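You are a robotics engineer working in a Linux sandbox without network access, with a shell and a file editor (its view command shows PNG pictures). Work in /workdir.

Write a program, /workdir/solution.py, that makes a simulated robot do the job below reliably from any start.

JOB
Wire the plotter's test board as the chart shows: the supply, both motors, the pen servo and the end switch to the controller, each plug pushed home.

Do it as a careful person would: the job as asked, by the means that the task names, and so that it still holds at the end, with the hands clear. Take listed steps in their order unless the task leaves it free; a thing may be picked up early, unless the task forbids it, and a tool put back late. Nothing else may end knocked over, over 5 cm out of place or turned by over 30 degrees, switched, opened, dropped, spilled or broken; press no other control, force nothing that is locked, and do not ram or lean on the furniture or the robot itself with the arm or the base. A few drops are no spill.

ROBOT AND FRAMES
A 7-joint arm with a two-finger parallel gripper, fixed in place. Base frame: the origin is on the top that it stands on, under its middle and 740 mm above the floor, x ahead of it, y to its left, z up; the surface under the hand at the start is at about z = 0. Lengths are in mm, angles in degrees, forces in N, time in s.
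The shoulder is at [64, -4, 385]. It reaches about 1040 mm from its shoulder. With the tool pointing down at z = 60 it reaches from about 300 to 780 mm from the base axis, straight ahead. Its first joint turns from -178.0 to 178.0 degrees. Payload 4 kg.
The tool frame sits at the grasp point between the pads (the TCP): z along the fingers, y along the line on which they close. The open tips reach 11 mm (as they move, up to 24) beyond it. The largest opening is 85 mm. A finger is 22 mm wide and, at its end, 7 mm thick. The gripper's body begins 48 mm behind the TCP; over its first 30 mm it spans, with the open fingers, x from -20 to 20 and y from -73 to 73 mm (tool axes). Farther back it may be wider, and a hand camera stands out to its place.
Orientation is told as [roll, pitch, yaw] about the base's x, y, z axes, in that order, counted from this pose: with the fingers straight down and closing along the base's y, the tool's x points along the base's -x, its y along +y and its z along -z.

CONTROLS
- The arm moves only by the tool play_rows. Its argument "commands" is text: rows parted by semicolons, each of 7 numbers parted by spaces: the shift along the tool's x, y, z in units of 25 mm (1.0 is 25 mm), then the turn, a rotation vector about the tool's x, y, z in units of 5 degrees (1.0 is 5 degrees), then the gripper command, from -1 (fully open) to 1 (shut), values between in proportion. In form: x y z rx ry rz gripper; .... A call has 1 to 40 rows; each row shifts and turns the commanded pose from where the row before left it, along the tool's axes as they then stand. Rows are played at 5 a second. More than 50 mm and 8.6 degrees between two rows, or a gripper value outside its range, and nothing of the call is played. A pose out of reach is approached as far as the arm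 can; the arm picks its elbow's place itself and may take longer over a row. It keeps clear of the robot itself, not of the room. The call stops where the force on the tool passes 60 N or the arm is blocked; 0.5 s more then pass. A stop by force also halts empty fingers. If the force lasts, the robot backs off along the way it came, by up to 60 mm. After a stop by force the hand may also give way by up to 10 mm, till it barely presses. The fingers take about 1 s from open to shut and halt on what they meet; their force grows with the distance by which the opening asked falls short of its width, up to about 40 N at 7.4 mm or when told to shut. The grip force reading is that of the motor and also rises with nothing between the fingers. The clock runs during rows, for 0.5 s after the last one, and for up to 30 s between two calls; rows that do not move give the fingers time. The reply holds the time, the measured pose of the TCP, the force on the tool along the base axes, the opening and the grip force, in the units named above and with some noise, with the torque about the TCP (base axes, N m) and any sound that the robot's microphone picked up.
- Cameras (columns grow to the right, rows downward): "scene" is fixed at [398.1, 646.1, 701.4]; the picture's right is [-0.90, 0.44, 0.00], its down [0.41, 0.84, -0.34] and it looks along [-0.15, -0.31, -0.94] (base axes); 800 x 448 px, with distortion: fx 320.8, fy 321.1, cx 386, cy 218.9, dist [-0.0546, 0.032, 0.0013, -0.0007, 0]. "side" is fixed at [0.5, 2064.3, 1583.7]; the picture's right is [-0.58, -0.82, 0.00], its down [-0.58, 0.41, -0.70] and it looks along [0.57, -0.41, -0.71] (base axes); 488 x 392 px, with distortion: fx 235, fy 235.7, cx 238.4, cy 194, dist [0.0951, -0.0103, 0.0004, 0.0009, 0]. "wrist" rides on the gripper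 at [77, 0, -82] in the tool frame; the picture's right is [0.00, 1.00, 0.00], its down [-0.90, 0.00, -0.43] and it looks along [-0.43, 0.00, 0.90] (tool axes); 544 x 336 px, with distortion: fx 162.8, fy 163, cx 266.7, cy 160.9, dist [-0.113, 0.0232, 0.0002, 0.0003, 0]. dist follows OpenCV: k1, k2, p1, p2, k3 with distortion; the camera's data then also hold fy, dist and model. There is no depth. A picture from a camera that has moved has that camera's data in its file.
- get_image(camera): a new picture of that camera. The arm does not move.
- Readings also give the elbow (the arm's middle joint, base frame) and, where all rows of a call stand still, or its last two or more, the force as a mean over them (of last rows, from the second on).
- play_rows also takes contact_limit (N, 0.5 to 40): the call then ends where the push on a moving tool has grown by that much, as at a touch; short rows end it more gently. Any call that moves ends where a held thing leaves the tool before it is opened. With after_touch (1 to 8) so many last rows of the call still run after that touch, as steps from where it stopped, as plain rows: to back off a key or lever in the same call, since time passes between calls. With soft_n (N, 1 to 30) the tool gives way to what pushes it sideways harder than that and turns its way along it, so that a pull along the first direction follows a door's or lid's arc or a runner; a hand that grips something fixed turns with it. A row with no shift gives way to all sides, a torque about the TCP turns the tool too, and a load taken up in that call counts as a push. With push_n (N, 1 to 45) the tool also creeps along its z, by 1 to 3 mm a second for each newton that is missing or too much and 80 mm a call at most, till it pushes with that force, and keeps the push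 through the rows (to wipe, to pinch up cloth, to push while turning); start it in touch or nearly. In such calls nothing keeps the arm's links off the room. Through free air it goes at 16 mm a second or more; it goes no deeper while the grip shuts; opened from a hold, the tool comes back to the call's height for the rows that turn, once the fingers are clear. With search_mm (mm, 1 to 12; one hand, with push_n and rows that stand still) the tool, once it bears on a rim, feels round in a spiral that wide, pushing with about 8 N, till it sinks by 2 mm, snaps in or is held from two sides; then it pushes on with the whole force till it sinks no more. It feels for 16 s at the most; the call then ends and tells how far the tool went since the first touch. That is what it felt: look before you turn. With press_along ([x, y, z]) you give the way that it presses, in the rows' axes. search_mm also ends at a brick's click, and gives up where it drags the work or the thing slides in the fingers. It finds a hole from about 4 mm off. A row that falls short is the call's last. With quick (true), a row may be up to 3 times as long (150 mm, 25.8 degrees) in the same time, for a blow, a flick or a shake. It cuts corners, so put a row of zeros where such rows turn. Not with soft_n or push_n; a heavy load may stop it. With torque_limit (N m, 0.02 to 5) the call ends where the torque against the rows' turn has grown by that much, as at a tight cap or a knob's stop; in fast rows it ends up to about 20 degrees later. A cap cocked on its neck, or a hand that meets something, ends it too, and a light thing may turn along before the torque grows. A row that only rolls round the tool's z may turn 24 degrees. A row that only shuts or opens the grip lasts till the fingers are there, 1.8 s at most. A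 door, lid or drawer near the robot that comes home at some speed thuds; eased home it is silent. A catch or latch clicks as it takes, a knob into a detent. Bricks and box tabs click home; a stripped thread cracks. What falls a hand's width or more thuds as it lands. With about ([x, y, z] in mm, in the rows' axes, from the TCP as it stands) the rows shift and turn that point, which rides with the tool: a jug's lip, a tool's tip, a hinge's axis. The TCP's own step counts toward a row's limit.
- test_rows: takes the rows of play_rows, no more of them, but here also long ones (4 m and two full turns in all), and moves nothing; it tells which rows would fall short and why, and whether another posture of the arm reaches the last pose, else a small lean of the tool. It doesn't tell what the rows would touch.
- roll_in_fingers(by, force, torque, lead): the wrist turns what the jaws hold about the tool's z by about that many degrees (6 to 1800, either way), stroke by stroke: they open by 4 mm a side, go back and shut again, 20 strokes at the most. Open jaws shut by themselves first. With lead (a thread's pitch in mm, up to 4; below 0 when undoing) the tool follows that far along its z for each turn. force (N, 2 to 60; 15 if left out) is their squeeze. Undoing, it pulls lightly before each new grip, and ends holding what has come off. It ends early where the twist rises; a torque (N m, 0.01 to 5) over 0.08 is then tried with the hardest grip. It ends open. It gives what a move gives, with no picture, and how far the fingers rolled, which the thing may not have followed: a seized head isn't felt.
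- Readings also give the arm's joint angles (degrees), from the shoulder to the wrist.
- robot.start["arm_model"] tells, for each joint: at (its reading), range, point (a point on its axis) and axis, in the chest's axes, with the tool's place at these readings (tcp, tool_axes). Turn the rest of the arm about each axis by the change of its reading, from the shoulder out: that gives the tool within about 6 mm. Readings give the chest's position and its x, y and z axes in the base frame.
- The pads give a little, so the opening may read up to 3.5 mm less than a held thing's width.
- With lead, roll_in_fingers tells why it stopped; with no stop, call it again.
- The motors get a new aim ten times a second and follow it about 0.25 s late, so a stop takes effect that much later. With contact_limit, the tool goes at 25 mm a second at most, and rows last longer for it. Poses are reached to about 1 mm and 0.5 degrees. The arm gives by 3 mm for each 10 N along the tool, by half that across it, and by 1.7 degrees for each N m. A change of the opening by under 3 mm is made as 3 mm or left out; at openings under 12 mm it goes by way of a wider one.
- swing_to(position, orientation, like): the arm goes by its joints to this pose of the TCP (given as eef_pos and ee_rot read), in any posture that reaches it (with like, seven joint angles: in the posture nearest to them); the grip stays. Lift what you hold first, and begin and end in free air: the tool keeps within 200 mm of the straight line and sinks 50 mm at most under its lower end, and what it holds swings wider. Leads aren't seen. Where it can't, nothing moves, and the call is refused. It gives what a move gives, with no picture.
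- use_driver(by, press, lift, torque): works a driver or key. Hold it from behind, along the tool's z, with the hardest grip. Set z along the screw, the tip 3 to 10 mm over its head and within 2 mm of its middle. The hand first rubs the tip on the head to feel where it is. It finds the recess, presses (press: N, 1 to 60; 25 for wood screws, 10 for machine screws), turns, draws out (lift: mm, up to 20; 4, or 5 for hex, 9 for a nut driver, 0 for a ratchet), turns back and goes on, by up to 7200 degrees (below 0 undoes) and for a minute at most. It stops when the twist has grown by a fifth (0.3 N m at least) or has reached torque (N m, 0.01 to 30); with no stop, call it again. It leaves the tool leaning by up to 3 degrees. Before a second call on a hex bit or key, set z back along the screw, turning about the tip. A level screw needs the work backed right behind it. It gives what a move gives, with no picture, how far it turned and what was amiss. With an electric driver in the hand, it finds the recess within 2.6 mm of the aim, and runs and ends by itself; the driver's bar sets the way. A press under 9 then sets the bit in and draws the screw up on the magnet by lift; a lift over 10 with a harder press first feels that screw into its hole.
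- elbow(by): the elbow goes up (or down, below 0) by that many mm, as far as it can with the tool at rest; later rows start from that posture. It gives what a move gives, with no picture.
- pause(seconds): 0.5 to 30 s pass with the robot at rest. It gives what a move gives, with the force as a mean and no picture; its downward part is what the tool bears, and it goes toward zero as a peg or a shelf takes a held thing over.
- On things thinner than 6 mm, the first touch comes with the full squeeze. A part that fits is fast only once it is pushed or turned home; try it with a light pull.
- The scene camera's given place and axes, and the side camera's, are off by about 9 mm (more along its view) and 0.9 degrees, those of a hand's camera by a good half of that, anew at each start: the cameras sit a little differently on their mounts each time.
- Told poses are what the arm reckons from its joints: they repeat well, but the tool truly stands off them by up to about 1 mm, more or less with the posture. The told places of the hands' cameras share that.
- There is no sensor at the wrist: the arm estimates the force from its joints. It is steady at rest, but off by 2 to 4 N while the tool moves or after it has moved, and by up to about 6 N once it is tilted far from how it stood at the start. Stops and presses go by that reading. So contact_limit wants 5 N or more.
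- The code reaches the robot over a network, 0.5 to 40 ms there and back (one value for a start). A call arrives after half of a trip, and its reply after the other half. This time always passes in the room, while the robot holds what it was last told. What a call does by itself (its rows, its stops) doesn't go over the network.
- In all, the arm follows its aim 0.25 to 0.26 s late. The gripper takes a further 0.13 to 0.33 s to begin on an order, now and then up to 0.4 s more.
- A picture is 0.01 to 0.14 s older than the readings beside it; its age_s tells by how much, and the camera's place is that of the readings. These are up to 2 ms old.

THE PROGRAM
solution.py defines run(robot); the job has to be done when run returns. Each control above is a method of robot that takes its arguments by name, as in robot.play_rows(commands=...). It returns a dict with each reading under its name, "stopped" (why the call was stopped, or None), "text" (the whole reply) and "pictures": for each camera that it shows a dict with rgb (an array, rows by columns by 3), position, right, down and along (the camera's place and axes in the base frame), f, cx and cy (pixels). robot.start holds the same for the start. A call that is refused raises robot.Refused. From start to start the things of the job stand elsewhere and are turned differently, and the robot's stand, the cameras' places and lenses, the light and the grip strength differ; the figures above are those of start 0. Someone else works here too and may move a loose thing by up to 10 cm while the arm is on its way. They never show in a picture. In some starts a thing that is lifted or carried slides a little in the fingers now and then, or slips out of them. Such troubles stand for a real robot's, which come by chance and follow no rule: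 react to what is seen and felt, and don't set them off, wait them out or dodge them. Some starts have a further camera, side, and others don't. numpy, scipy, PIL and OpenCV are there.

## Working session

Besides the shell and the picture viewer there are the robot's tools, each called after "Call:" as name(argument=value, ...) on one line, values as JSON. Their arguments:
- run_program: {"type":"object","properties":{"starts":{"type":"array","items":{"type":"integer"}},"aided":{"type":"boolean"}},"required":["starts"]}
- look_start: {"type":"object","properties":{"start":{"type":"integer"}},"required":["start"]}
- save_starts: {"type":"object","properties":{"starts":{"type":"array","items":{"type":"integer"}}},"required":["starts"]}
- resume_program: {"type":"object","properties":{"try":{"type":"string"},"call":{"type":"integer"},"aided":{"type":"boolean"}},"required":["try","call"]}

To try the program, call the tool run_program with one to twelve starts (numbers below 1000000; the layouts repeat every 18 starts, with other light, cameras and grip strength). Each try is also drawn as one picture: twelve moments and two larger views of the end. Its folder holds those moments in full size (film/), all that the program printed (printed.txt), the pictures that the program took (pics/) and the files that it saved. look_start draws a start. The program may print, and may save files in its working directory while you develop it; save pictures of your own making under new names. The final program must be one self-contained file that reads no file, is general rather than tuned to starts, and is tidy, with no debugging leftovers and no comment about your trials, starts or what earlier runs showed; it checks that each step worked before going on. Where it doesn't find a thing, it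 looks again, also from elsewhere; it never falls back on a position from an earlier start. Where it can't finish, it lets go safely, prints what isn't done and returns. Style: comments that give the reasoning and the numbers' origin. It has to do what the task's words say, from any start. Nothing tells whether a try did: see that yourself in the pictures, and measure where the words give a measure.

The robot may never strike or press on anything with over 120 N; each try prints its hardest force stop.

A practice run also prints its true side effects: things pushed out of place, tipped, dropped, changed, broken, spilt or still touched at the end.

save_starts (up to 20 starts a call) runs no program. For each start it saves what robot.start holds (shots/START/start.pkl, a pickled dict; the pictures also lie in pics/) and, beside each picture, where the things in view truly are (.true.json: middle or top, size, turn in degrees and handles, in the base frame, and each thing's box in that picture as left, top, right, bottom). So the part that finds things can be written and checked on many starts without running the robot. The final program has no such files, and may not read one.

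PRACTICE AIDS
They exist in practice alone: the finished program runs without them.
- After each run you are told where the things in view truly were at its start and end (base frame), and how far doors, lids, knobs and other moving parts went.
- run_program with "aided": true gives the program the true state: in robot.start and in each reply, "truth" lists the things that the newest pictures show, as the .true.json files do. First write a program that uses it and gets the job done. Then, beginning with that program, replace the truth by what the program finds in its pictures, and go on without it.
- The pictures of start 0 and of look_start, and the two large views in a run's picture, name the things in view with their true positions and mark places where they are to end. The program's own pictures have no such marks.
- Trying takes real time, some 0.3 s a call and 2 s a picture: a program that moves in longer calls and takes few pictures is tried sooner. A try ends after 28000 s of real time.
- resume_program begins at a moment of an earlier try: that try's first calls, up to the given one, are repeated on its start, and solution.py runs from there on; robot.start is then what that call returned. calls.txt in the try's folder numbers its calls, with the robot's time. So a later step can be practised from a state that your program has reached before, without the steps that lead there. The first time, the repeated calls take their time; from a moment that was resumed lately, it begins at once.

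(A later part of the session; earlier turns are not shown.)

```bash
cd /workdir && ls && wc -l src/*.py && cat src/a_core.py
```

```text
__pycache__
ba0.py
ba1.py
ba8.pkl
build.py
data.py
dev.py
lib.py
main.py
meas.py
mont.py
old
ov.py
pics
reach.py
runs
rv.py
shots
solution.py
src
start0
sv.py
t2.py
tdet.py
tilt.py
tplan.py
v
  273 src/a_core.py
  161 src/b_board.py
  221 src/c_plugs.py
  217 src/d_hands.py
  216 src/e_plan.py
 1088 total
import itertools
from collections import namedtuple

import cv2
import numpy as np
from scipy.optimize import least_squares
from scipy.spatial.transform import Rotation

X, Y, UP = np.eye(3)

# Board frame: origin on the bench under the controller's middle socket, x into the sockets,
# y along the board toward the supply, z up. Sizes were triangulated with the hand camera.
SOCKET_Z = 42.3
Socket = namedtuple("Socket", "y width height is_round")   # of the dark opening
SOCKETS = {
    "supply": Socket(270.0, 7.5, 7.5, True),
    "motor A": Socket(165.0, 14.0, 7.5, False),
    "controller POWER": Socket(80.0, 7.5, 7.5, True),
    "controller A": Socket(40.0, 14.0, 7.5, False),
    "controller B": Socket(0.0, 14.0, 7.5, False),
    "controller PEN": Socket(-40.0, 12.0, 8.0, False),
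    "controller STOP": Socket(-80.0, 9.5, 9.0, False),
    "motor B": Socket(-155.0, 14.0, 7.5, False),
    "pen servo": Socket(-225.0, 12.0, 8.0, False),
    "end switch": Socket(-295.0, 9.5, 9.0, False),
}
# What the chart shows; of each lead's two sockets, the one with the lower y comes first.
WIRING = {
    "green": ("end switch", "controller STOP"),
    "orange": ("pen servo", "controller PEN"),
    "blue": ("motor B", "controller B"),
    "red": ("controller A", "motor A"),
    "black": ("controller POWER", "supply"),
}
LID_CENTRE = np.array([35.0, 0.0, 61.0])   # the controller's red lid
LID_SIZE = (200.0, 62.0)

CAMERA_PLACE = np.array([77.2, 0.0, -82.0])   # the hand camera in the tool frame, as told
CAMERA_TILT = 25.5
SHOULDER = np.array([60.0, 0.0, 385.0])       # from the arm's model, like the next two
WRIST_TO_TCP = 309.5
REACH = (258.0, 726.0)   # shoulder to wrist: 243 at the elbow's limit, 735 stretched, less a margin


# ---------------------------------------------------------------- geometry, camera and arm

def turn(axis, degrees):
    return Rotation.from_euler(axis, degrees, degrees=True).as_matrix()


def tool_axes(attitude):
    """The tool's axes for (yaw, pitch, roll); at zero the fingers point down and the camera is at -x."""
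    return turn("ZYX", attitude) @ np.diag([-1.0, 1.0, -1.0])


def heading(yaw):
    return np.array([np.cos(np.radians(yaw)), np.sin(np.radians(yaw)), 0.0])


def bearing(v):
    return float(np.degrees(np.arctan2(v[1], v[0])))


def wrap(degrees):
    return (degrees + 180.0) % 360.0 - 180.0


def norm(v):
    return float(np.linalg.norm(v))


def at_height(p, z):
    return np.array([p[0], p[1], z], float)


def plane_grid(origin, a_axis, a_values, b_axis, b_values):
    """Points of a plane: rows follow the a axis, columns the b axis."""
    return origin + a_values[:, None, None] * a_axis + b_values[None, :, None] * b_axis


class Frame:
    """An upright frame on the bench: an origin and a yaw."""

    def __init__(self, origin=(0, 0, 0), yaw=0.0):
        self.origin, self.yaw = np.array(origin, float), float(yaw)
        self.axes = turn("z", yaw)

    def to_base(self, p):
        return np.asarray(p, float) @ self.axes.T + self.origin

    def from_base(self, p):
        return (np.asarray(p, float) - self.origin) @ self.axes


class Picture:
    """A picture with its camera in some frame. `mount` corrects the told place (mm) and axes (mrad)."""

    def __init__(self, data, mount=np.zeros(6), frame=Frame()):
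        self.rgb = np.asarray(data["rgb"])
        self.f = np.array([data["f"], data.get("fy", data["f"])], float)
        self.c = np.array([data["cx"], data["cy"]], float)
        self.dist = np.zeros(5)
        if data.get("dist") is not None:
            self.dist[:len(data["dist"])] = data["dist"]
        u, _, v = np.linalg.svd(np.array([data["right"], data["down"], data["along"]], float).T)
        self.told_axes, self.told_place = frame.axes.T @ u @ v, frame.from_base(data["position"])
        self.set_mount(mount)

    def set_mount(self, mount):
        self.place = self.told_place + self.told_axes @ mount[:3]
        self.axes = self.told_axes @ Rotation.from_rotvec(mount[3:] / 1000).as_matrix()

    def tool(self):
        """The TCP and the tool's axes when the hand camera took this picture."""
        axes = self.told_axes @ turn("z", -90) @ turn("y", CAMERA_TILT)
        return self.told_place - axes @ CAMERA_PLACE, axes

    def project(self, points):
        """The pixels of points; far outside the picture for what the lens can't see."""
        q = (np.asarray(points, float) - self.place) @ self.axes
        depth = np.maximum(q[..., 2], 1e-3)
        x, y = q[..., 0] / depth, q[..., 1] / depth
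        r2 = np.minimum(x * x + y * y, 25.0)
        k1, k2, p1, p2, k3 = self.dist
        k = 1 + r2 * (k1 + r2 * (k2 + r2 * k3))
        uv = np.stack([x * k + 2 * p1 * x * y + p2 * (r2 + 2 * x * x),
                       y * k + 2 * p2 * x * y + p1 * (r2 + 2 * y * y)], -1) * self.f + self.c
        return np.where(((q[..., 2] > 5) & (r2 < 5.0))[..., None], uv, -1e4)

    def sees(self, points, border=2):
        uv = self.project(points)
        return ((uv >= border) & (uv <= np.array(self.rgb.shape[1::-1]) - 1 - border)).all(-1)

    def sample(self, points, image=None, how=cv2.INTER_LINEAR):
        """What the picture, or an image made from it, shows at a 2-D array of points."""
        uv = self.project(points).astype(np.float32)
        return cv2.remap(self.rgb if image is None else image, uv[..., 0], uv[..., 1], how)


class Arm:
    """Absolute moves on top of the relative rows, in a frame of one's choice.

    Yaws aren't wrapped: a move turns through their difference, which keeps the last joint in its range."""

    def __init__(self, robot):
        self.robot = robot
        self.state = robot.start
        self.opening = self.width
        self.mount = np.zeros(6)
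        self.heard = []
        self.enter(Frame())

    def enter(self, frame):
        self.frame, self.shoulder = frame, frame.from_base(SHOULDER)
        self.aim_attitude = np.zeros(3)
        self.resync()

    @property
    def p(self):
        return self.frame.from_base(self.state["eef_pos"])

    @property
    def attitude(self):
        roll, pitch, yaw = self.state["ee_rot"]
        return np.array([self.aim_attitude[0] + wrap(yaw - self.frame.yaw - self.aim_attitude[0]), pitch, roll])

    @property
    def force(self):
        return np.array(self.state.get("mean force", self.state["force"]), float) @ self.frame.axes

    @property
    def width(self):
        return float(self.state["gripper_width"])

    def resync(self):
        """Count later moves from the measured pose: right after a stop, and at rest in free air."""
        self.aim, self.aim_attitude = self.p, self.attitude

    def note(self, reply):
        self.state = reply
        if reply.get("heard"):
            self.heard.append(str(reply["heard"]))
        return reply

    def wrist(self, p, attitude):
        """The wrist as seen from the shoulder."""
        return p - WRIST_TO_TCP * tool_axes(attitude)[:, 2] - self.shoulder

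    def margin(self, p, attitude):
        """How many mm the wrist stays inside the shell that the arm can reach."""
        d = np.linalg.norm(self.wrist(p, attitude), axis=-1)
        return np.minimum(d - REACH[0], REACH[1] - d)

    def into_reach(self, p, attitude, margin=8.0):
        """The nearest place at the same height that leaves that margin."""
        w = self.wrist(np.array(p, float), attitude)
        low, high = (np.sqrt(max(d * d - w[2] ** 2, 1.0)) for d in (REACH[0] + margin, REACH[1] - margin))
        return p + at_height(w * (np.clip(norm(w[:2]), low, high) / norm(w[:2]) - 1), 0)

    def last_joint(self, p, attitude):
        """About where the last joint stands, if it is mid-range with the tool at yaw 0."""
        return wrap(180 - bearing(self.wrist(p, attitude))) + attitude[0]

    def play(self, rows, **options):
        grip = float(np.clip(1 - self.opening / 42.5, -1, 1))
        text = "; ".join(" ".join(f"{v:.5f}" for v in (*row, grip)) for row in rows)
        reply = self.note(self.robot.play_rows(commands=text, **options))
        return not reply["stopped"] and "out of reach" not in reply["text"]

    def move(self, p=None, attitude=None, opening=None, step=35.0, rest=2, **options):
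        """Go in rows of at most `step` mm, straight as far as the reach allows, then rest for some rows.

        True unless the move was stopped."""
        p = self.aim if p is None else np.array(p, float)
        attitude = self.aim_attitude if attitude is None else np.array(attitude, float)
        self.opening = self.opening if opening is None else opening
        margin = min(0.0, self.margin(self.aim, self.aim_attitude), self.margin(p, attitude)) - 1.0
        n = int(max(1, np.ceil(norm(p - self.aim) / step), np.ceil(abs(attitude - self.aim_attitude).sum() / 8)))
        here, axes, rows = self.aim, tool_axes(self.aim_attitude), []
        for share in np.arange(1, n + 1) / n:
            between = self.aim_attitude + (attitude - self.aim_attitude) * share
            there = self.into_reach(self.aim + (p - self.aim) * share, between, margin)
            swing = Rotation.from_matrix(axes.T @ tool_axes(between)).as_rotvec()
            parts = int(norm(there - here) // 48) + 1   # a row may be 50 mm long
            for _ in range(parts):
                rows.append([*((there - here) @ axes / parts / 25), *(np.degrees(swing) / parts / 5)])
                axes = axes @ Rotation.from_rotvec(swing / parts).as_matrix()
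            here = there
        rows += [[0.0] * 6] * rest
        self.aim, self.aim_attitude = p, (self.aim_attitude + attitude) / 2
        if all(self.play(rows[i:i + 40], **options) for i in range(0, len(rows), 40)):
            self.aim_attitude = attitude
            return True
        self.resync()
        return False

    def pause(self, seconds):
        self.note(self.robot.pause(seconds=seconds))

    def rise_to(self, z, opening=None):
        if self.aim[2] < z - 1:
            self.move(self.into_reach(at_height(self.aim, z), self.aim_attitude, -6), opening=opening, rest=0)

    def settle_at(self, p, attitude):
        """A move in free air, repeated while the servo's error is over 0.3 mm or 0.4 degrees."""
        for _ in range(3):
            self.move(p, attitude)
            self.resync()
            if norm(self.p - p) < 0.3 and abs(self.attitude - attitude).max() < 0.4:
                break

    def swing(self, p, yaw):
        """In the base frame, to a pose with the tool down, the elbow up and the last joint mid-range."""
        azimuth = bearing(p - SHOULDER)
        like = [azimuth, 35.0, 0.0, 85.0, 0.0, 60.0, wrap(180 + yaw - azimuth)]
        try:
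            self.note(self.robot.swing_to(position=[float(v) for v in p],
                                          orientation=[0.0, 0.0, wrap(yaw)], like=like))
            self.pause(0.5)
        except self.robot.Refused:
            by = like[6] - self.state["joint angles"][6] + azimuth - bearing(self.p - SHOULDER)
            self.move(p, [yaw + 360 * round((self.attitude[0] + by - yaw) / 360), 0, 0])
        self.aim_attitude = np.array([yaw, 0.0, 0.0])
        self.resync()

    def look(self):
        return Picture(self.robot.get_image(camera="wrist")["pictures"]["wrist"], self.mount, self.frame)

    def look_from(self, p, attitude, opening=None):
        """A picture from a pose in free air, or from as near to it as the arm gets."""
        self.move(self.into_reach(p, attitude), attitude, opening, rest=3)
        self.resync()
        return self.look()
```

```bash
cd /workdir && cat src/c_plugs.py
```

```text
# ---------------------------------------------------------------- seeing leads and plugs

# Once the bench has been made grey: hue, its tolerance, and the saturation of a pixel
# that is half plug and half bench. Black is told by its darkness.
HUES = {"red": (2, 13.5, 0.29), "orange": (29, 13.5, 0.33), "green": (140, 35, 0.22), "blue": (223, 35, 0.28)}
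BODY = np.array([26.0, 16.0, 13.0])   # a plug's body: length, width, height
NOSE = {colour: 9.0 if colour == "black" else 8.0 for colour in WIRING}
TIP = 24.0       # how far the nearly shut finger tips reach beyond the TCP
EDGE = -280.0    # x of the bench's front edge


def box(x, y, z):
    return np.array(list(itertools.product(x, y, z)), float)


def rod(x0, r0, x1, r1):
    angles = np.radians(np.arange(0, 360, 45))
    return np.array([[x, r * np.cos(a), r * np.sin(a)] for x, r in ((x0, r0), (x1, r1)) for a in angles])


# Convex parts of a plug about the body's middle, nose toward +x: the body (less 0.3 mm
# for its rounded edges), the strain relief and the first stretch of cable.
PLUG_PARTS = (box(*((-s, s) for s in BODY / 2 - 0.3)), rod(-13, 3.6, -22, 2.5), rod(-22, 2.0, -30, 2.0))


def hand_parts(opening):
    """Convex parts of the gripper in the tool frame, a little oversize."""
    parts = [box((-40, 40), (-45, 45), (-110, -46))]
    tip = TIP - 13 * (opening / 85) ** 3
    for side in (-1, 1):
        inner = side * opening / 2
        parts.append(box((-11.5, 11.5), (inner, inner + side * 8), (tip - 38, tip + 0.5)))
        parts.append(np.r_[box((-14, 14), (inner + side * 6, inner + side * 13), (tip - 12,)),
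                           box((-14, 14), (inner + side * 2, inner + side * 22), (tip - 38,))])
        parts.append(np.r_[box((-20, 20), (inner, inner + side * 27), (tip - 37,)),
                           box((-20, 20), (side * 5, side * 55 + inner / 2), (-60,))])
    return parts


def draw_hull(mask, picture, points):
    """Mark the outline of a convex solid; its points are joined by pieces, as the lens bends lines."""
    i, j = np.triu_indices(len(points), 1)
    share = np.linspace(0, 1, 7)[:, None, None]
    uv = picture.project(points[i] * share + points[j] * (1 - share)).reshape(-1, 2)
    uv = uv[uv[:, 0] > -5e3]
    if len(uv) > 2:
        cv2.fillConvexPoly(mask, cv2.convexHull(np.round(uv * 8).astype(np.int32)), 1, shift=3)


class Plug:
    """A plug's pose: its body's middle, the way its nose points, and how far that dips."""

    def __init__(self, colour, centre, yaw, pitch=0.0):
        self.colour, self.centre, self.yaw, self.pitch = colour, np.array(centre, float), wrap(yaw), pitch
        self.axes = turn("ZY", [yaw, pitch])
        self.score = 0.0   # how well it fits the picture that it was found in, from -1 to 1

    def point(self, p):
        return np.asarray(p, float) @ self.axes.T + self.centre


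class View:
    """A hand-camera picture in the board frame, sorted into colours: per lead, each pixel's share from 0 to 1."""

    def __init__(self, picture, opening):
        self.picture = picture
        tcp, axes = picture.tool()
        hand, board = np.zeros((2, *picture.rgb.shape[:2]), np.uint8)
        for part in hand_parts(opening):
            draw_hull(hand, picture, part @ axes.T + tcp)
        for y in range(-340, 330, 67):
            draw_hull(board, picture, box((-6, 400), (y, y + 67), (0, 14)))
            draw_hull(board, picture, box((0, 400), (y, y + 67), (14, 90)))
        self.hand = cv2.dilate(hand, np.ones((3, 3), np.uint8))
        self.hidden = self.hand | cv2.dilate(board, np.ones((3, 3), np.uint8))

        bench = plane_grid(0, X, np.arange(-220.0, -10, 4), Y, np.arange(-400.0, 400, 4))
        samples = picture.sample(bench)[self.shows(bench)]
        samples = samples if len(samples) > 50 else picture.rgb[self.hand == 0]
        grey = np.maximum(np.median(samples, axis=0), 1).astype(np.float32)
        balanced = cv2.GaussianBlur(picture.rgb.astype(np.float32), (0, 0), 0.5) / grey
        hue, saturation, value = cv2.cvtColor(balanced, cv2.COLOR_RGB2HSV).transpose(2, 0, 1)
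        # The bench and its shadows stay under a saturation of 0.1; in the dark, saturation is only grain.
        lit = np.clip((saturation * value - 0.05) / 0.07, 0, 1)
        self.share = {colour: lit * np.clip((saturation - 0.09) / (half - 0.09) / 2, 0, 1) * (abs(wrap(hue - at)) < wide)
                      for colour, (at, wide, half) in HUES.items()}
        # Black plugs are 0.2 to 0.45 times as bright as the bench around them.
        around = cv2.morphologyEx(np.minimum(value, 1.15), cv2.MORPH_CLOSE, np.ones((41, 41), np.uint8))
        dark = np.clip((0.78 - value / np.maximum(around, 0.5)) / 0.38, 0, 1)
        self.share["black"] = dark * np.clip(1 - 2 * lit * np.clip((saturation - 0.1) / 0.42, 0, 1), 0, 1)

    def shows(self, points):
        """Which of these points are in the picture, with neither hand nor board there."""
        return self.picture.sees(points, 4) & (self.picture.sample(points, self.hidden) == 0)

    def evidence(self, colour, masked=True):
        """+0.5 where the colour shows, -0.5 on bare bench, about 0 where something else may cover it."""
        others = np.clip(sum(self.share[c] for c in HUES if c != colour), 0, 1)
        if colour != "black":
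            others = np.maximum(others, np.clip(2 * self.share["black"] - 1, 0, 1))
        if not masked:
            return (self.share[colour] - 0.5).astype(np.float32)
        return ((self.share[colour] - 0.5 + 0.4 * others) * (self.hidden == 0)).astype(np.float32)


def outline_distance(uv, u, v):
    """Signed distance (px, below 0 inside) of pixels to the convex outline of some picture points."""
    hull = cv2.convexHull(uv.astype(np.float32))[:, 0].astype(float)
    if len(hull) < 3:
        return np.full(np.broadcast(u, v).shape, 1e3)
    edge = np.roll(hull, -1, 0) - hull
    n = np.c_[edge[:, 1], -edge[:, 0]] / np.hypot(*edge.T)[:, None]
    return (u[..., None] * n[:, 0] + v[..., None] * n[:, 1] - (hull * n).sum(1)).max(-1)


def silhouette(picture, plug, swell=0.0):
    """A plug's soft silhouette, `swell` px oversize, as (window, shares); None unless all in the picture."""
    uvs = [picture.project(plug.point(part)) for part in PLUG_PARTS]
    every, size = np.concatenate(uvs), np.array(picture.rgb.shape[1::-1])
    if every.min() < 0 or (every.max(0) > size - 1).any():
        return None
    low = np.maximum(np.floor(every.min(0) - swell).astype(int) - 2, 0)
    high = np.minimum(np.ceil(every.max(0) + swell).astype(int) + 3, size)
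    u, v = np.arange(low[0], high[0], dtype=float)[None, :], np.arange(low[1], high[1], dtype=float)[:, None]
    distance = np.min([outline_distance(uv, u, v) for uv in uvs], axis=0)
    return np.s_[low[1]:high[1], low[0]:high[0]], np.clip(0.5 - (distance - swell) / 2.0, 0, 1)


def agreement(picture, evidence, plug):
    """How well a plug's silhouette covers its colour, in pixels; also sets the plug's score."""
    shown = silhouette(picture, plug)
    if shown is None:
        return -1e3
    total = float((evidence[shown[0]] * shown[1]).sum())
    plug.score = 2 * total / (float(shown[1].sum()) + 1)
    return total


def climb(function, start, steps, rounds):
    """Pattern search for a maximum, halving the steps each round."""
    x, steps = np.array(start, float), np.array(steps, float)
    best = function(x)
    for _ in range(rounds):
        for _ in range(10):
            before = best
            for i, sign in itertools.product(range(len(x)), (1, -1)):
                trial = x.copy()
                trial[i] += sign * steps[i]
                value = function(trial)
                if value > best:
                    x, best = trial, value
            if best == before:
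                break
        steps /= 2
    return x, best


def cable_behind(picture, evidence, plug):
    """The mean evidence (0 to 1) on the best of a fan of 35 mm arcs out of a lying plug's tail."""
    along, bend = np.meshgrid(np.arange(0.0, 36, 2), np.linspace(-0.025, 0.025, 15))
    arcs = np.stack([-24 - along, bend * along ** 2, -0.1 * along], -1)
    return float(picture.sample(plug.point(arcs), evidence).mean(1).max()) + 0.5


def fit_lying(picture, evidence, colour, near):
    """The plug lying flat on the bench near a place that fits the picture best."""
    def plug_at(x):
        return Plug(colour, [x[0], x[1], BODY[2] / 2], x[2])

    def fit(x):
        return agreement(picture, evidence, plug_at(x))

    yaws = sorted(range(0, 360, 20), key=lambda yaw: -fit([near[0], near[1], yaw]))
    starts = [yaws[0], yaws[0] + 180, next(y for y in yaws if 30 < (y - yaws[0]) % 180 < 150)]
    fits = [climb(fit, [near[0], near[1], yaw], [2, 2, 10], 2) for yaw in starts]
    # The body looks alike from both ends; the cable tells them apart.
    x, _ = max(fits, key=lambda f: f[1] * (1 + 0.4 * cable_behind(picture, evidence, plug_at(f[0]))))
    plug = plug_at(climb(fit, x, [0.5, 0.5, 2], 2)[0])
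    agreement(picture, evidence, plug)
    return plug


def find_plugs(view, colour, low, high):
    """The plugs of a colour that lie on the bench between two corners (x, y), best first."""
    picture, evidence = view.picture, view.evidence(colour)
    grid = plane_grid(BODY[2] / 2 * UP, X, np.arange(low[0] - 30, high[0] + 30, 1.5),
                      Y, np.arange(low[1] - 30, high[1] + 30, 1.5))
    allowed = view.shows(grid) & (grid[..., :2] > low).all(-1) & (grid[..., :2] < high).all(-1)
    disc = cv2.getStructuringElement(cv2.MORPH_ELLIPSE, (11, 11)).astype(np.float32)
    plugs = []
    for _ in range(6):
        flat = picture.sample(grid, evidence)
        # A body fills a 16 mm disc and a cable doesn't; a wide patch of the colour is no plug.
        blob = cv2.filter2D(flat, -1, disc / disc.sum()) * (allowed & (cv2.blur(flat, (41, 41)) < 0.05))
        at = np.unravel_index(blob.argmax(), blob.shape)
        if blob[at] < 0.1:
            break
        plug = fit_lying(picture, evidence, colour, grid[at])
        allowed &= np.linalg.norm(grid - grid[at], axis=-1) > 9
        if plug.score > 0.35:
            plugs.append(plug)
            window, shares = silhouette(picture, plug)
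            evidence[window] = np.where(shares > 0.2, np.minimum(evidence[window], -0.1), evidence[window])
    return sorted(plugs, key=lambda plug: -plug.score)


def fit_held(view, expected):
    """The plug between the fingers, allowing for a shift along and across it and a dip of its nose."""
    evidence = view.evidence(expected.colour, masked=False)

    def plug_at(x):
        return Plug(expected.colour, expected.point([x[0], x[1], 0]), expected.yaw, expected.pitch + x[2])

    def fit(x):   # the light penalty holds the fit still where a dark plug has a dark background
        return agreement(view.picture, evidence, plug_at(x)) - 0.15 * (x[0] ** 2 + x[1] ** 2 + (x[2] / 3) ** 2)

    plug = plug_at(climb(fit, [0, 0, 0], [1.6, 0.8, 4], 4)[0])
    agreement(view.picture, evidence, plug)
    return plug
```

```bash
cd /workdir && cat src/d_hands.py
```

```text
# ---------------------------------------------------------------- handling one plug

CARRY_Z = 105.0   # TCP height at which a held plug clears the wired ones (49 mm) and their cables
STIFFNESS = 1.3   # N for each mm that the arm is sent sideways past an obstacle, as measured

# How the tool stands to a lying plug: its yaw less the plug's, its pitch and its roll.
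Grip = namedtuple("Grip", "twist pitch roll")
# A plug in the hand: the grip, and the plug's middle from the TCP in the tool frame.
Hold = namedtuple("Hold", "colour grip offset")

# Boxes (low corner, high corner) round the board's base, its parts and the motors' tops.
BOARD_BOXES = [((-5, -335, -50), (92, 320, 14)), ((0, -315, 0), (92, 310, 62)), ((14, -185, 0), (92, 195, 88))]
CAMERA_BOX = box((40, 100), (-45, 45), (-115, -65))   # the hand camera's housing, oversize


def grip_pose(plug, grip, opening=26.0):
    """TCP and attitude for a grip on a lying plug, with the fingers' lowest corner 1 mm over the bench."""
    attitude = np.array([plug.yaw + grip.twist, grip.pitch, grip.roll], float)
    along = tool_axes(attitude)[:, 2]
    pitch, roll = np.radians([grip.pitch, grip.roll])
    # 2 mm behind the middle, the fingers end 4 mm short of the sockets' face once the plug is home.
    # Fingers that lean toward the face need more room, as it rises 19 mm over their tips.
    back = 2.0 + (19.0 * np.tan(pitch) if pitch > 0 and abs(grip.twist) < 90 else 0.0)
    through = at_height(plug.centre - min(back, 7.0) * heading(plug.yaw), 9.0)
    tips_z = 1.0 + 11.0 * abs(np.sin(pitch)) + (opening / 2 + 7.0) * abs(np.sin(roll))
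    return through + along * ((tips_z - 9.0) / along[2] - TIP), attitude


def is_free(arm, p, attitude, opening, wired):
    """Whether the arm can take a pose without the hand meeting the board or a wired plug."""
    if arm.margin(p, attitude) < 0 or abs(arm.last_joint(p, attitude)) > 166:
        return False
    if p[0] < -130:
        return True
    points = np.concatenate([*hand_parts(opening), CAMERA_BOX]) @ tool_axes(attitude).T + p
    boxes = BOARD_BOXES + [((-42, SOCKETS[name].y - 14, 0), (0, SOCKETS[name].y + 14, 50)) for name in wired]
    return not any(((points > low) & (points < high)).all(1).any() for low, high in boxes)


def tilts_at(arm, name):
    """The (pitch, roll) pairs at which the hand reaches a socket, most upright first.

    The plug is gripped at that pitch, so it stays level; a roll turns it, which only a round one may."""
    rolls = range(-24, 25, 3) if SOCKETS[name].is_round else [0]
    tilts = []
    for pitch, roll in itertools.product(range(-28, 17, 4), rolls):
        attitude = [0, pitch, roll]
        home = np.array([-15.0, SOCKETS[name].y, SOCKET_Z]) - 19 * tool_axes(attitude)[:, 2]
        # From the start of the approach to the end of the push, which aims 12 mm too deep.
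        if min(arm.margin(home + shift * X, attitude) for shift in (-22, 12)) >= 0:
            tilts.append((pitch, roll))
    return sorted(tilts, key=lambda tilt: abs(tilt[0]) + 1.5 * abs(tilt[1]))


def wiring_grip(arm, plug, name, wired):
    """A grip on a plug with which it can go straight into a socket, or None."""
    pitches = list(dict.fromkeys(pitch for pitch, _ in tilts_at(arm, name)))
    # Jaws that close 20 degrees askew turn the plug square to them.
    grips = (Grip(twist, pitch, 0) for twist in (0, -20, 20) for pitch in pitches)
    return next((grip for grip in grips if is_free(arm, *grip_pose(plug, grip), 30.0, wired)), None)


# Grips for only moving a plug, plainest first. Pitched below -28 the camera would meet the
# bench; rolled by over 20, the upper finger would miss the plug.
MOVING_GRIPS = sorted(
    (Grip(*grip) for grip in itertools.product((0, -20, 20, -180, -200, -160), range(-28, 43, 7), range(-20, 21, 5))),
    key=lambda g: abs(g.pitch) + 2.5 * abs(g.roll) + 0.6 * abs((g.twist + 90) % 180 - 90) + 8 * (g.twist < -90))


def moving_grip(arm, plug, wired):
    """The plainest grip that reaches a plug, or None."""
    return next((grip for grip in MOVING_GRIPS if is_free(arm, *grip_pose(plug, grip), 30.0, wired)), None)


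def hover_over(arm, plug, grip):
    """Look at a plug from over its grip; returns the view and the plug as seen there, if it is there."""
    p, attitude = grip_pose(plug, grip)
    axes = tool_axes(attitude)
    over = p - 62 * axes[:, 2] - 20 * axes[:, 0]
    over[2] = max(over[2], 92.0)
    arm.rise_to(over[2])
    view = View(arm.look_from(over, attitude, 56.0), 56.0)
    plugs = find_plugs(view, plug.colour, plug.centre[:2] - 35, plug.centre[:2] + 35)
    return view, min(plugs, key=lambda seen: norm(seen.centre - plug.centre) - 30 * seen.score, default=None)


def ways_in(view, plug):
    """Ways for the fingers to come at a plug, as (opening, shift along it), the clearest first.

    Where a cable lies across or beside the plug, they land before or behind it and sweep it off."""
    window, shares = silhouette(view.picture, plug, swell=1.5)
    things = np.clip(sum(view.share.values()), 0, 1).astype(np.float32)
    things[window] *= 1 - shares
    things[view.hidden > 0] = 0.05

    def covered(opening, shift):
        across = np.arange(8.0, opening / 2 + 9)
        cells = plane_grid((shift - 2) * X - 3 * UP, X, np.arange(-13.0, 14), Y, np.r_[-across, across])
        return float(view.picture.sample(plug.point(cells), things).sum())   # mm2

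    ways = {(28.0, 0.0): 0, (23.0, 0.0): 5, (23.0, -16.0): 20, (23.0, 16.0): 22, (23.0, -30.0): 26,
            (23.0, 30.0): 28, (23.0, -45.0): 34, (23.0, 45.0): 36}   # a head start for the plain ones
    return sorted((way for way in ways if plug.point([way[1], 0, 0])[0] < -25 or way[1] == 0),
                  key=lambda way: ways[way] + covered(*way))


def touch_down(arm, p, attitude):
    """Come down to a pose along the fingers, gently over the last 14 mm; how far short of it a touch ended that."""
    along = tool_axes(attitude)[:, 2]
    arm.move(p - 14 * along, attitude, step=20)
    arm.resync()
    arm.move(p + 2.5 * along, attitude, step=3, rest=0, contact_limit=6)
    arm.move(arm.aim - 2.5 * along)
    arm.resync()
    return float(arm.p[2] - p[2])


def pick(arm, plug, grip, way):
    """Grip a lying plug and lift it; returns the hold, or None if the fingers found nothing."""
    opening, shift = way
    opening += 0.4 * abs((grip.twist + 90) % 180 - 90) + 0.2 * abs(grip.roll)
    p, attitude = grip_pose(plug, grip, opening)
    along = tool_axes(attitude)[:, 2]
    landing = p + shift * heading(plug.yaw)
    arm.move(landing - 45 * along, attitude, opening, rest=1)
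    short = touch_down(arm, landing, attitude)
    # On a 4 mm cable the fingers still reach the plug's upper half; on anything taller they don't.
    if short < 7.5:
        arm.move(p + (short if short > 2.5 and not shift else 0.0) * UP, attitude, step=6, rest=1)
        arm.move(opening=0.0, rest=5)
    hold = None
    if short < 7.5 and arm.width > 9:
        # The jaws centre the plug, and the bench has set its height.
        offset = (at_height(plug.centre, BODY[2] / 2) - arm.p) @ tool_axes(arm.attitude)
        hold = Hold(plug.colour, grip._replace(twist=-180 * (grip.twist < -90)), offset * [1, 0, 1])
    else:
        arm.move(opening=opening, rest=3)
    arm.move(arm.aim - 25 * along, step=12, rest=0)
    arm.rise_to(CARRY_Z)
    return hold if arm.width > 9 else None


def let_go(arm, opening=27.0):
    """Open just clear of a plug and leave along the fingers."""
    arm.move(opening=opening, rest=4)
    arm.move(arm.aim - 35 * tool_axes(arm.aim_attitude)[:, 2], step=12, rest=0)


def holding_pose(hold, centre, yaw):
    attitude = np.array([yaw + hold.grip.twist, hold.grip.pitch, hold.grip.roll], float)
    return centre - tool_axes(attitude) @ hold.offset, attitude


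def put_down(arm, hold, spot):
    """Lay a held plug on the bench; False if it was lost on the way."""
    p, attitude = holding_pose(hold, at_height(spot.centre, BODY[2] / 2), spot.yaw)
    arm.rise_to(CARRY_Z)
    arm.move(arm.into_reach(at_height(p, CARRY_Z), attitude, 0), attitude, step=25, rest=0)
    kept = arm.width > 9
    if kept:
        touch_down(arm, p, attitude)
    let_go(arm, 27.0 + 0.2 * abs(hold.grip.roll))
    return kept


def push_home(arm, p, attitude, limit):
    """From a pose with the nose at the face, push in steps till the plug snaps in; leaves the arm unloaded.

    Plugs snap at 12 to 15 N, and they slide in the fingers from about 28 N on."""
    arm.pause(0.5)
    rest_force, count = arm.force, len(arm.heard)
    for depth in np.arange(10.0, 32.0, 3.0):
        arm.move(p + depth * X, attitude, step=2.0)
        push = (rest_force - arm.force)[0]
        if "snap" in " ".join(arm.heard[count:]) or push > limit or arm.width < 9:
            break
    arm.move(arm.aim - (arm.aim - arm.p)[0] * X, step=4.0)
    return "snap" in " ".join(arm.heard[count:])


def insert(arm, hold, name):
    """Carry a held plug to its socket and push it home; True if it snapped in. If not, it is drawn back."""
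    roll = next(roll for pitch, roll in tilts_at(arm, name) if pitch == hold.grip.pitch)
    attitude = np.array([0.0, hold.grip.pitch, roll])
    ahead = BODY[0] / 2 + NOSE[hold.colour]
    before = np.array([-14 - ahead, SOCKETS[name].y, SOCKET_Z]) - tool_axes(attitude) @ hold.offset
    arm.move(arm.into_reach(at_height(before - 8 * X, CARRY_Z), attitude, 0), attitude, step=25, rest=0)
    if arm.width < 9:
        return False
    arm.move(before, attitude, step=15, rest=3)
    arm.resync()

    # Plug and opening are in one picture, so the camera's own errors drop out of their offset.
    view = View(arm.look(), arm.width)
    tcp, axes = view.picture.tool()
    expected = Plug(hold.colour, tcp + axes @ hold.offset, arm.attitude[0], arm.attitude[1] - hold.grip.pitch)
    plug = fit_held(view, expected)
    shift = plug.centre - expected.centre
    opening = find_opening(view.picture, Frame(), name, 4.0, rim=2.5)
    if plug.score < 0.4 or abs(shift[0]) > 4 or abs(plug.pitch) > 8 or abs(arm.width - BODY[1]) > 1.2:
        return False
    aside = (SOCKETS[name].y if opening is None else opening[1]) - plug.centre[1]
    at_face = np.array([before[0] + 14 - shift[0], arm.p[1] + aside, before[2]])

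    arm.settle_at(at_face - 4 * X, attitude)
    if push_home(arm, at_face, attitude, 18.0):
        return True
    arm.move(at_face - 2 * X, attitude, step=4.0)
    count = len(arm.heard)
    arm.play([[0.0] * 6] * 3, push_n=12, search_mm=5, press_along=[float(v) for v in X @ tool_axes(attitude)])
    arm.resync()
    if "snap" in " ".join(arm.heard[count:]) or push_home(arm, np.r_[at_face[0], arm.p[1:]], attitude, 22.0):
        return True
    arm.move(before, attitude, step=4.0)
    return False
```

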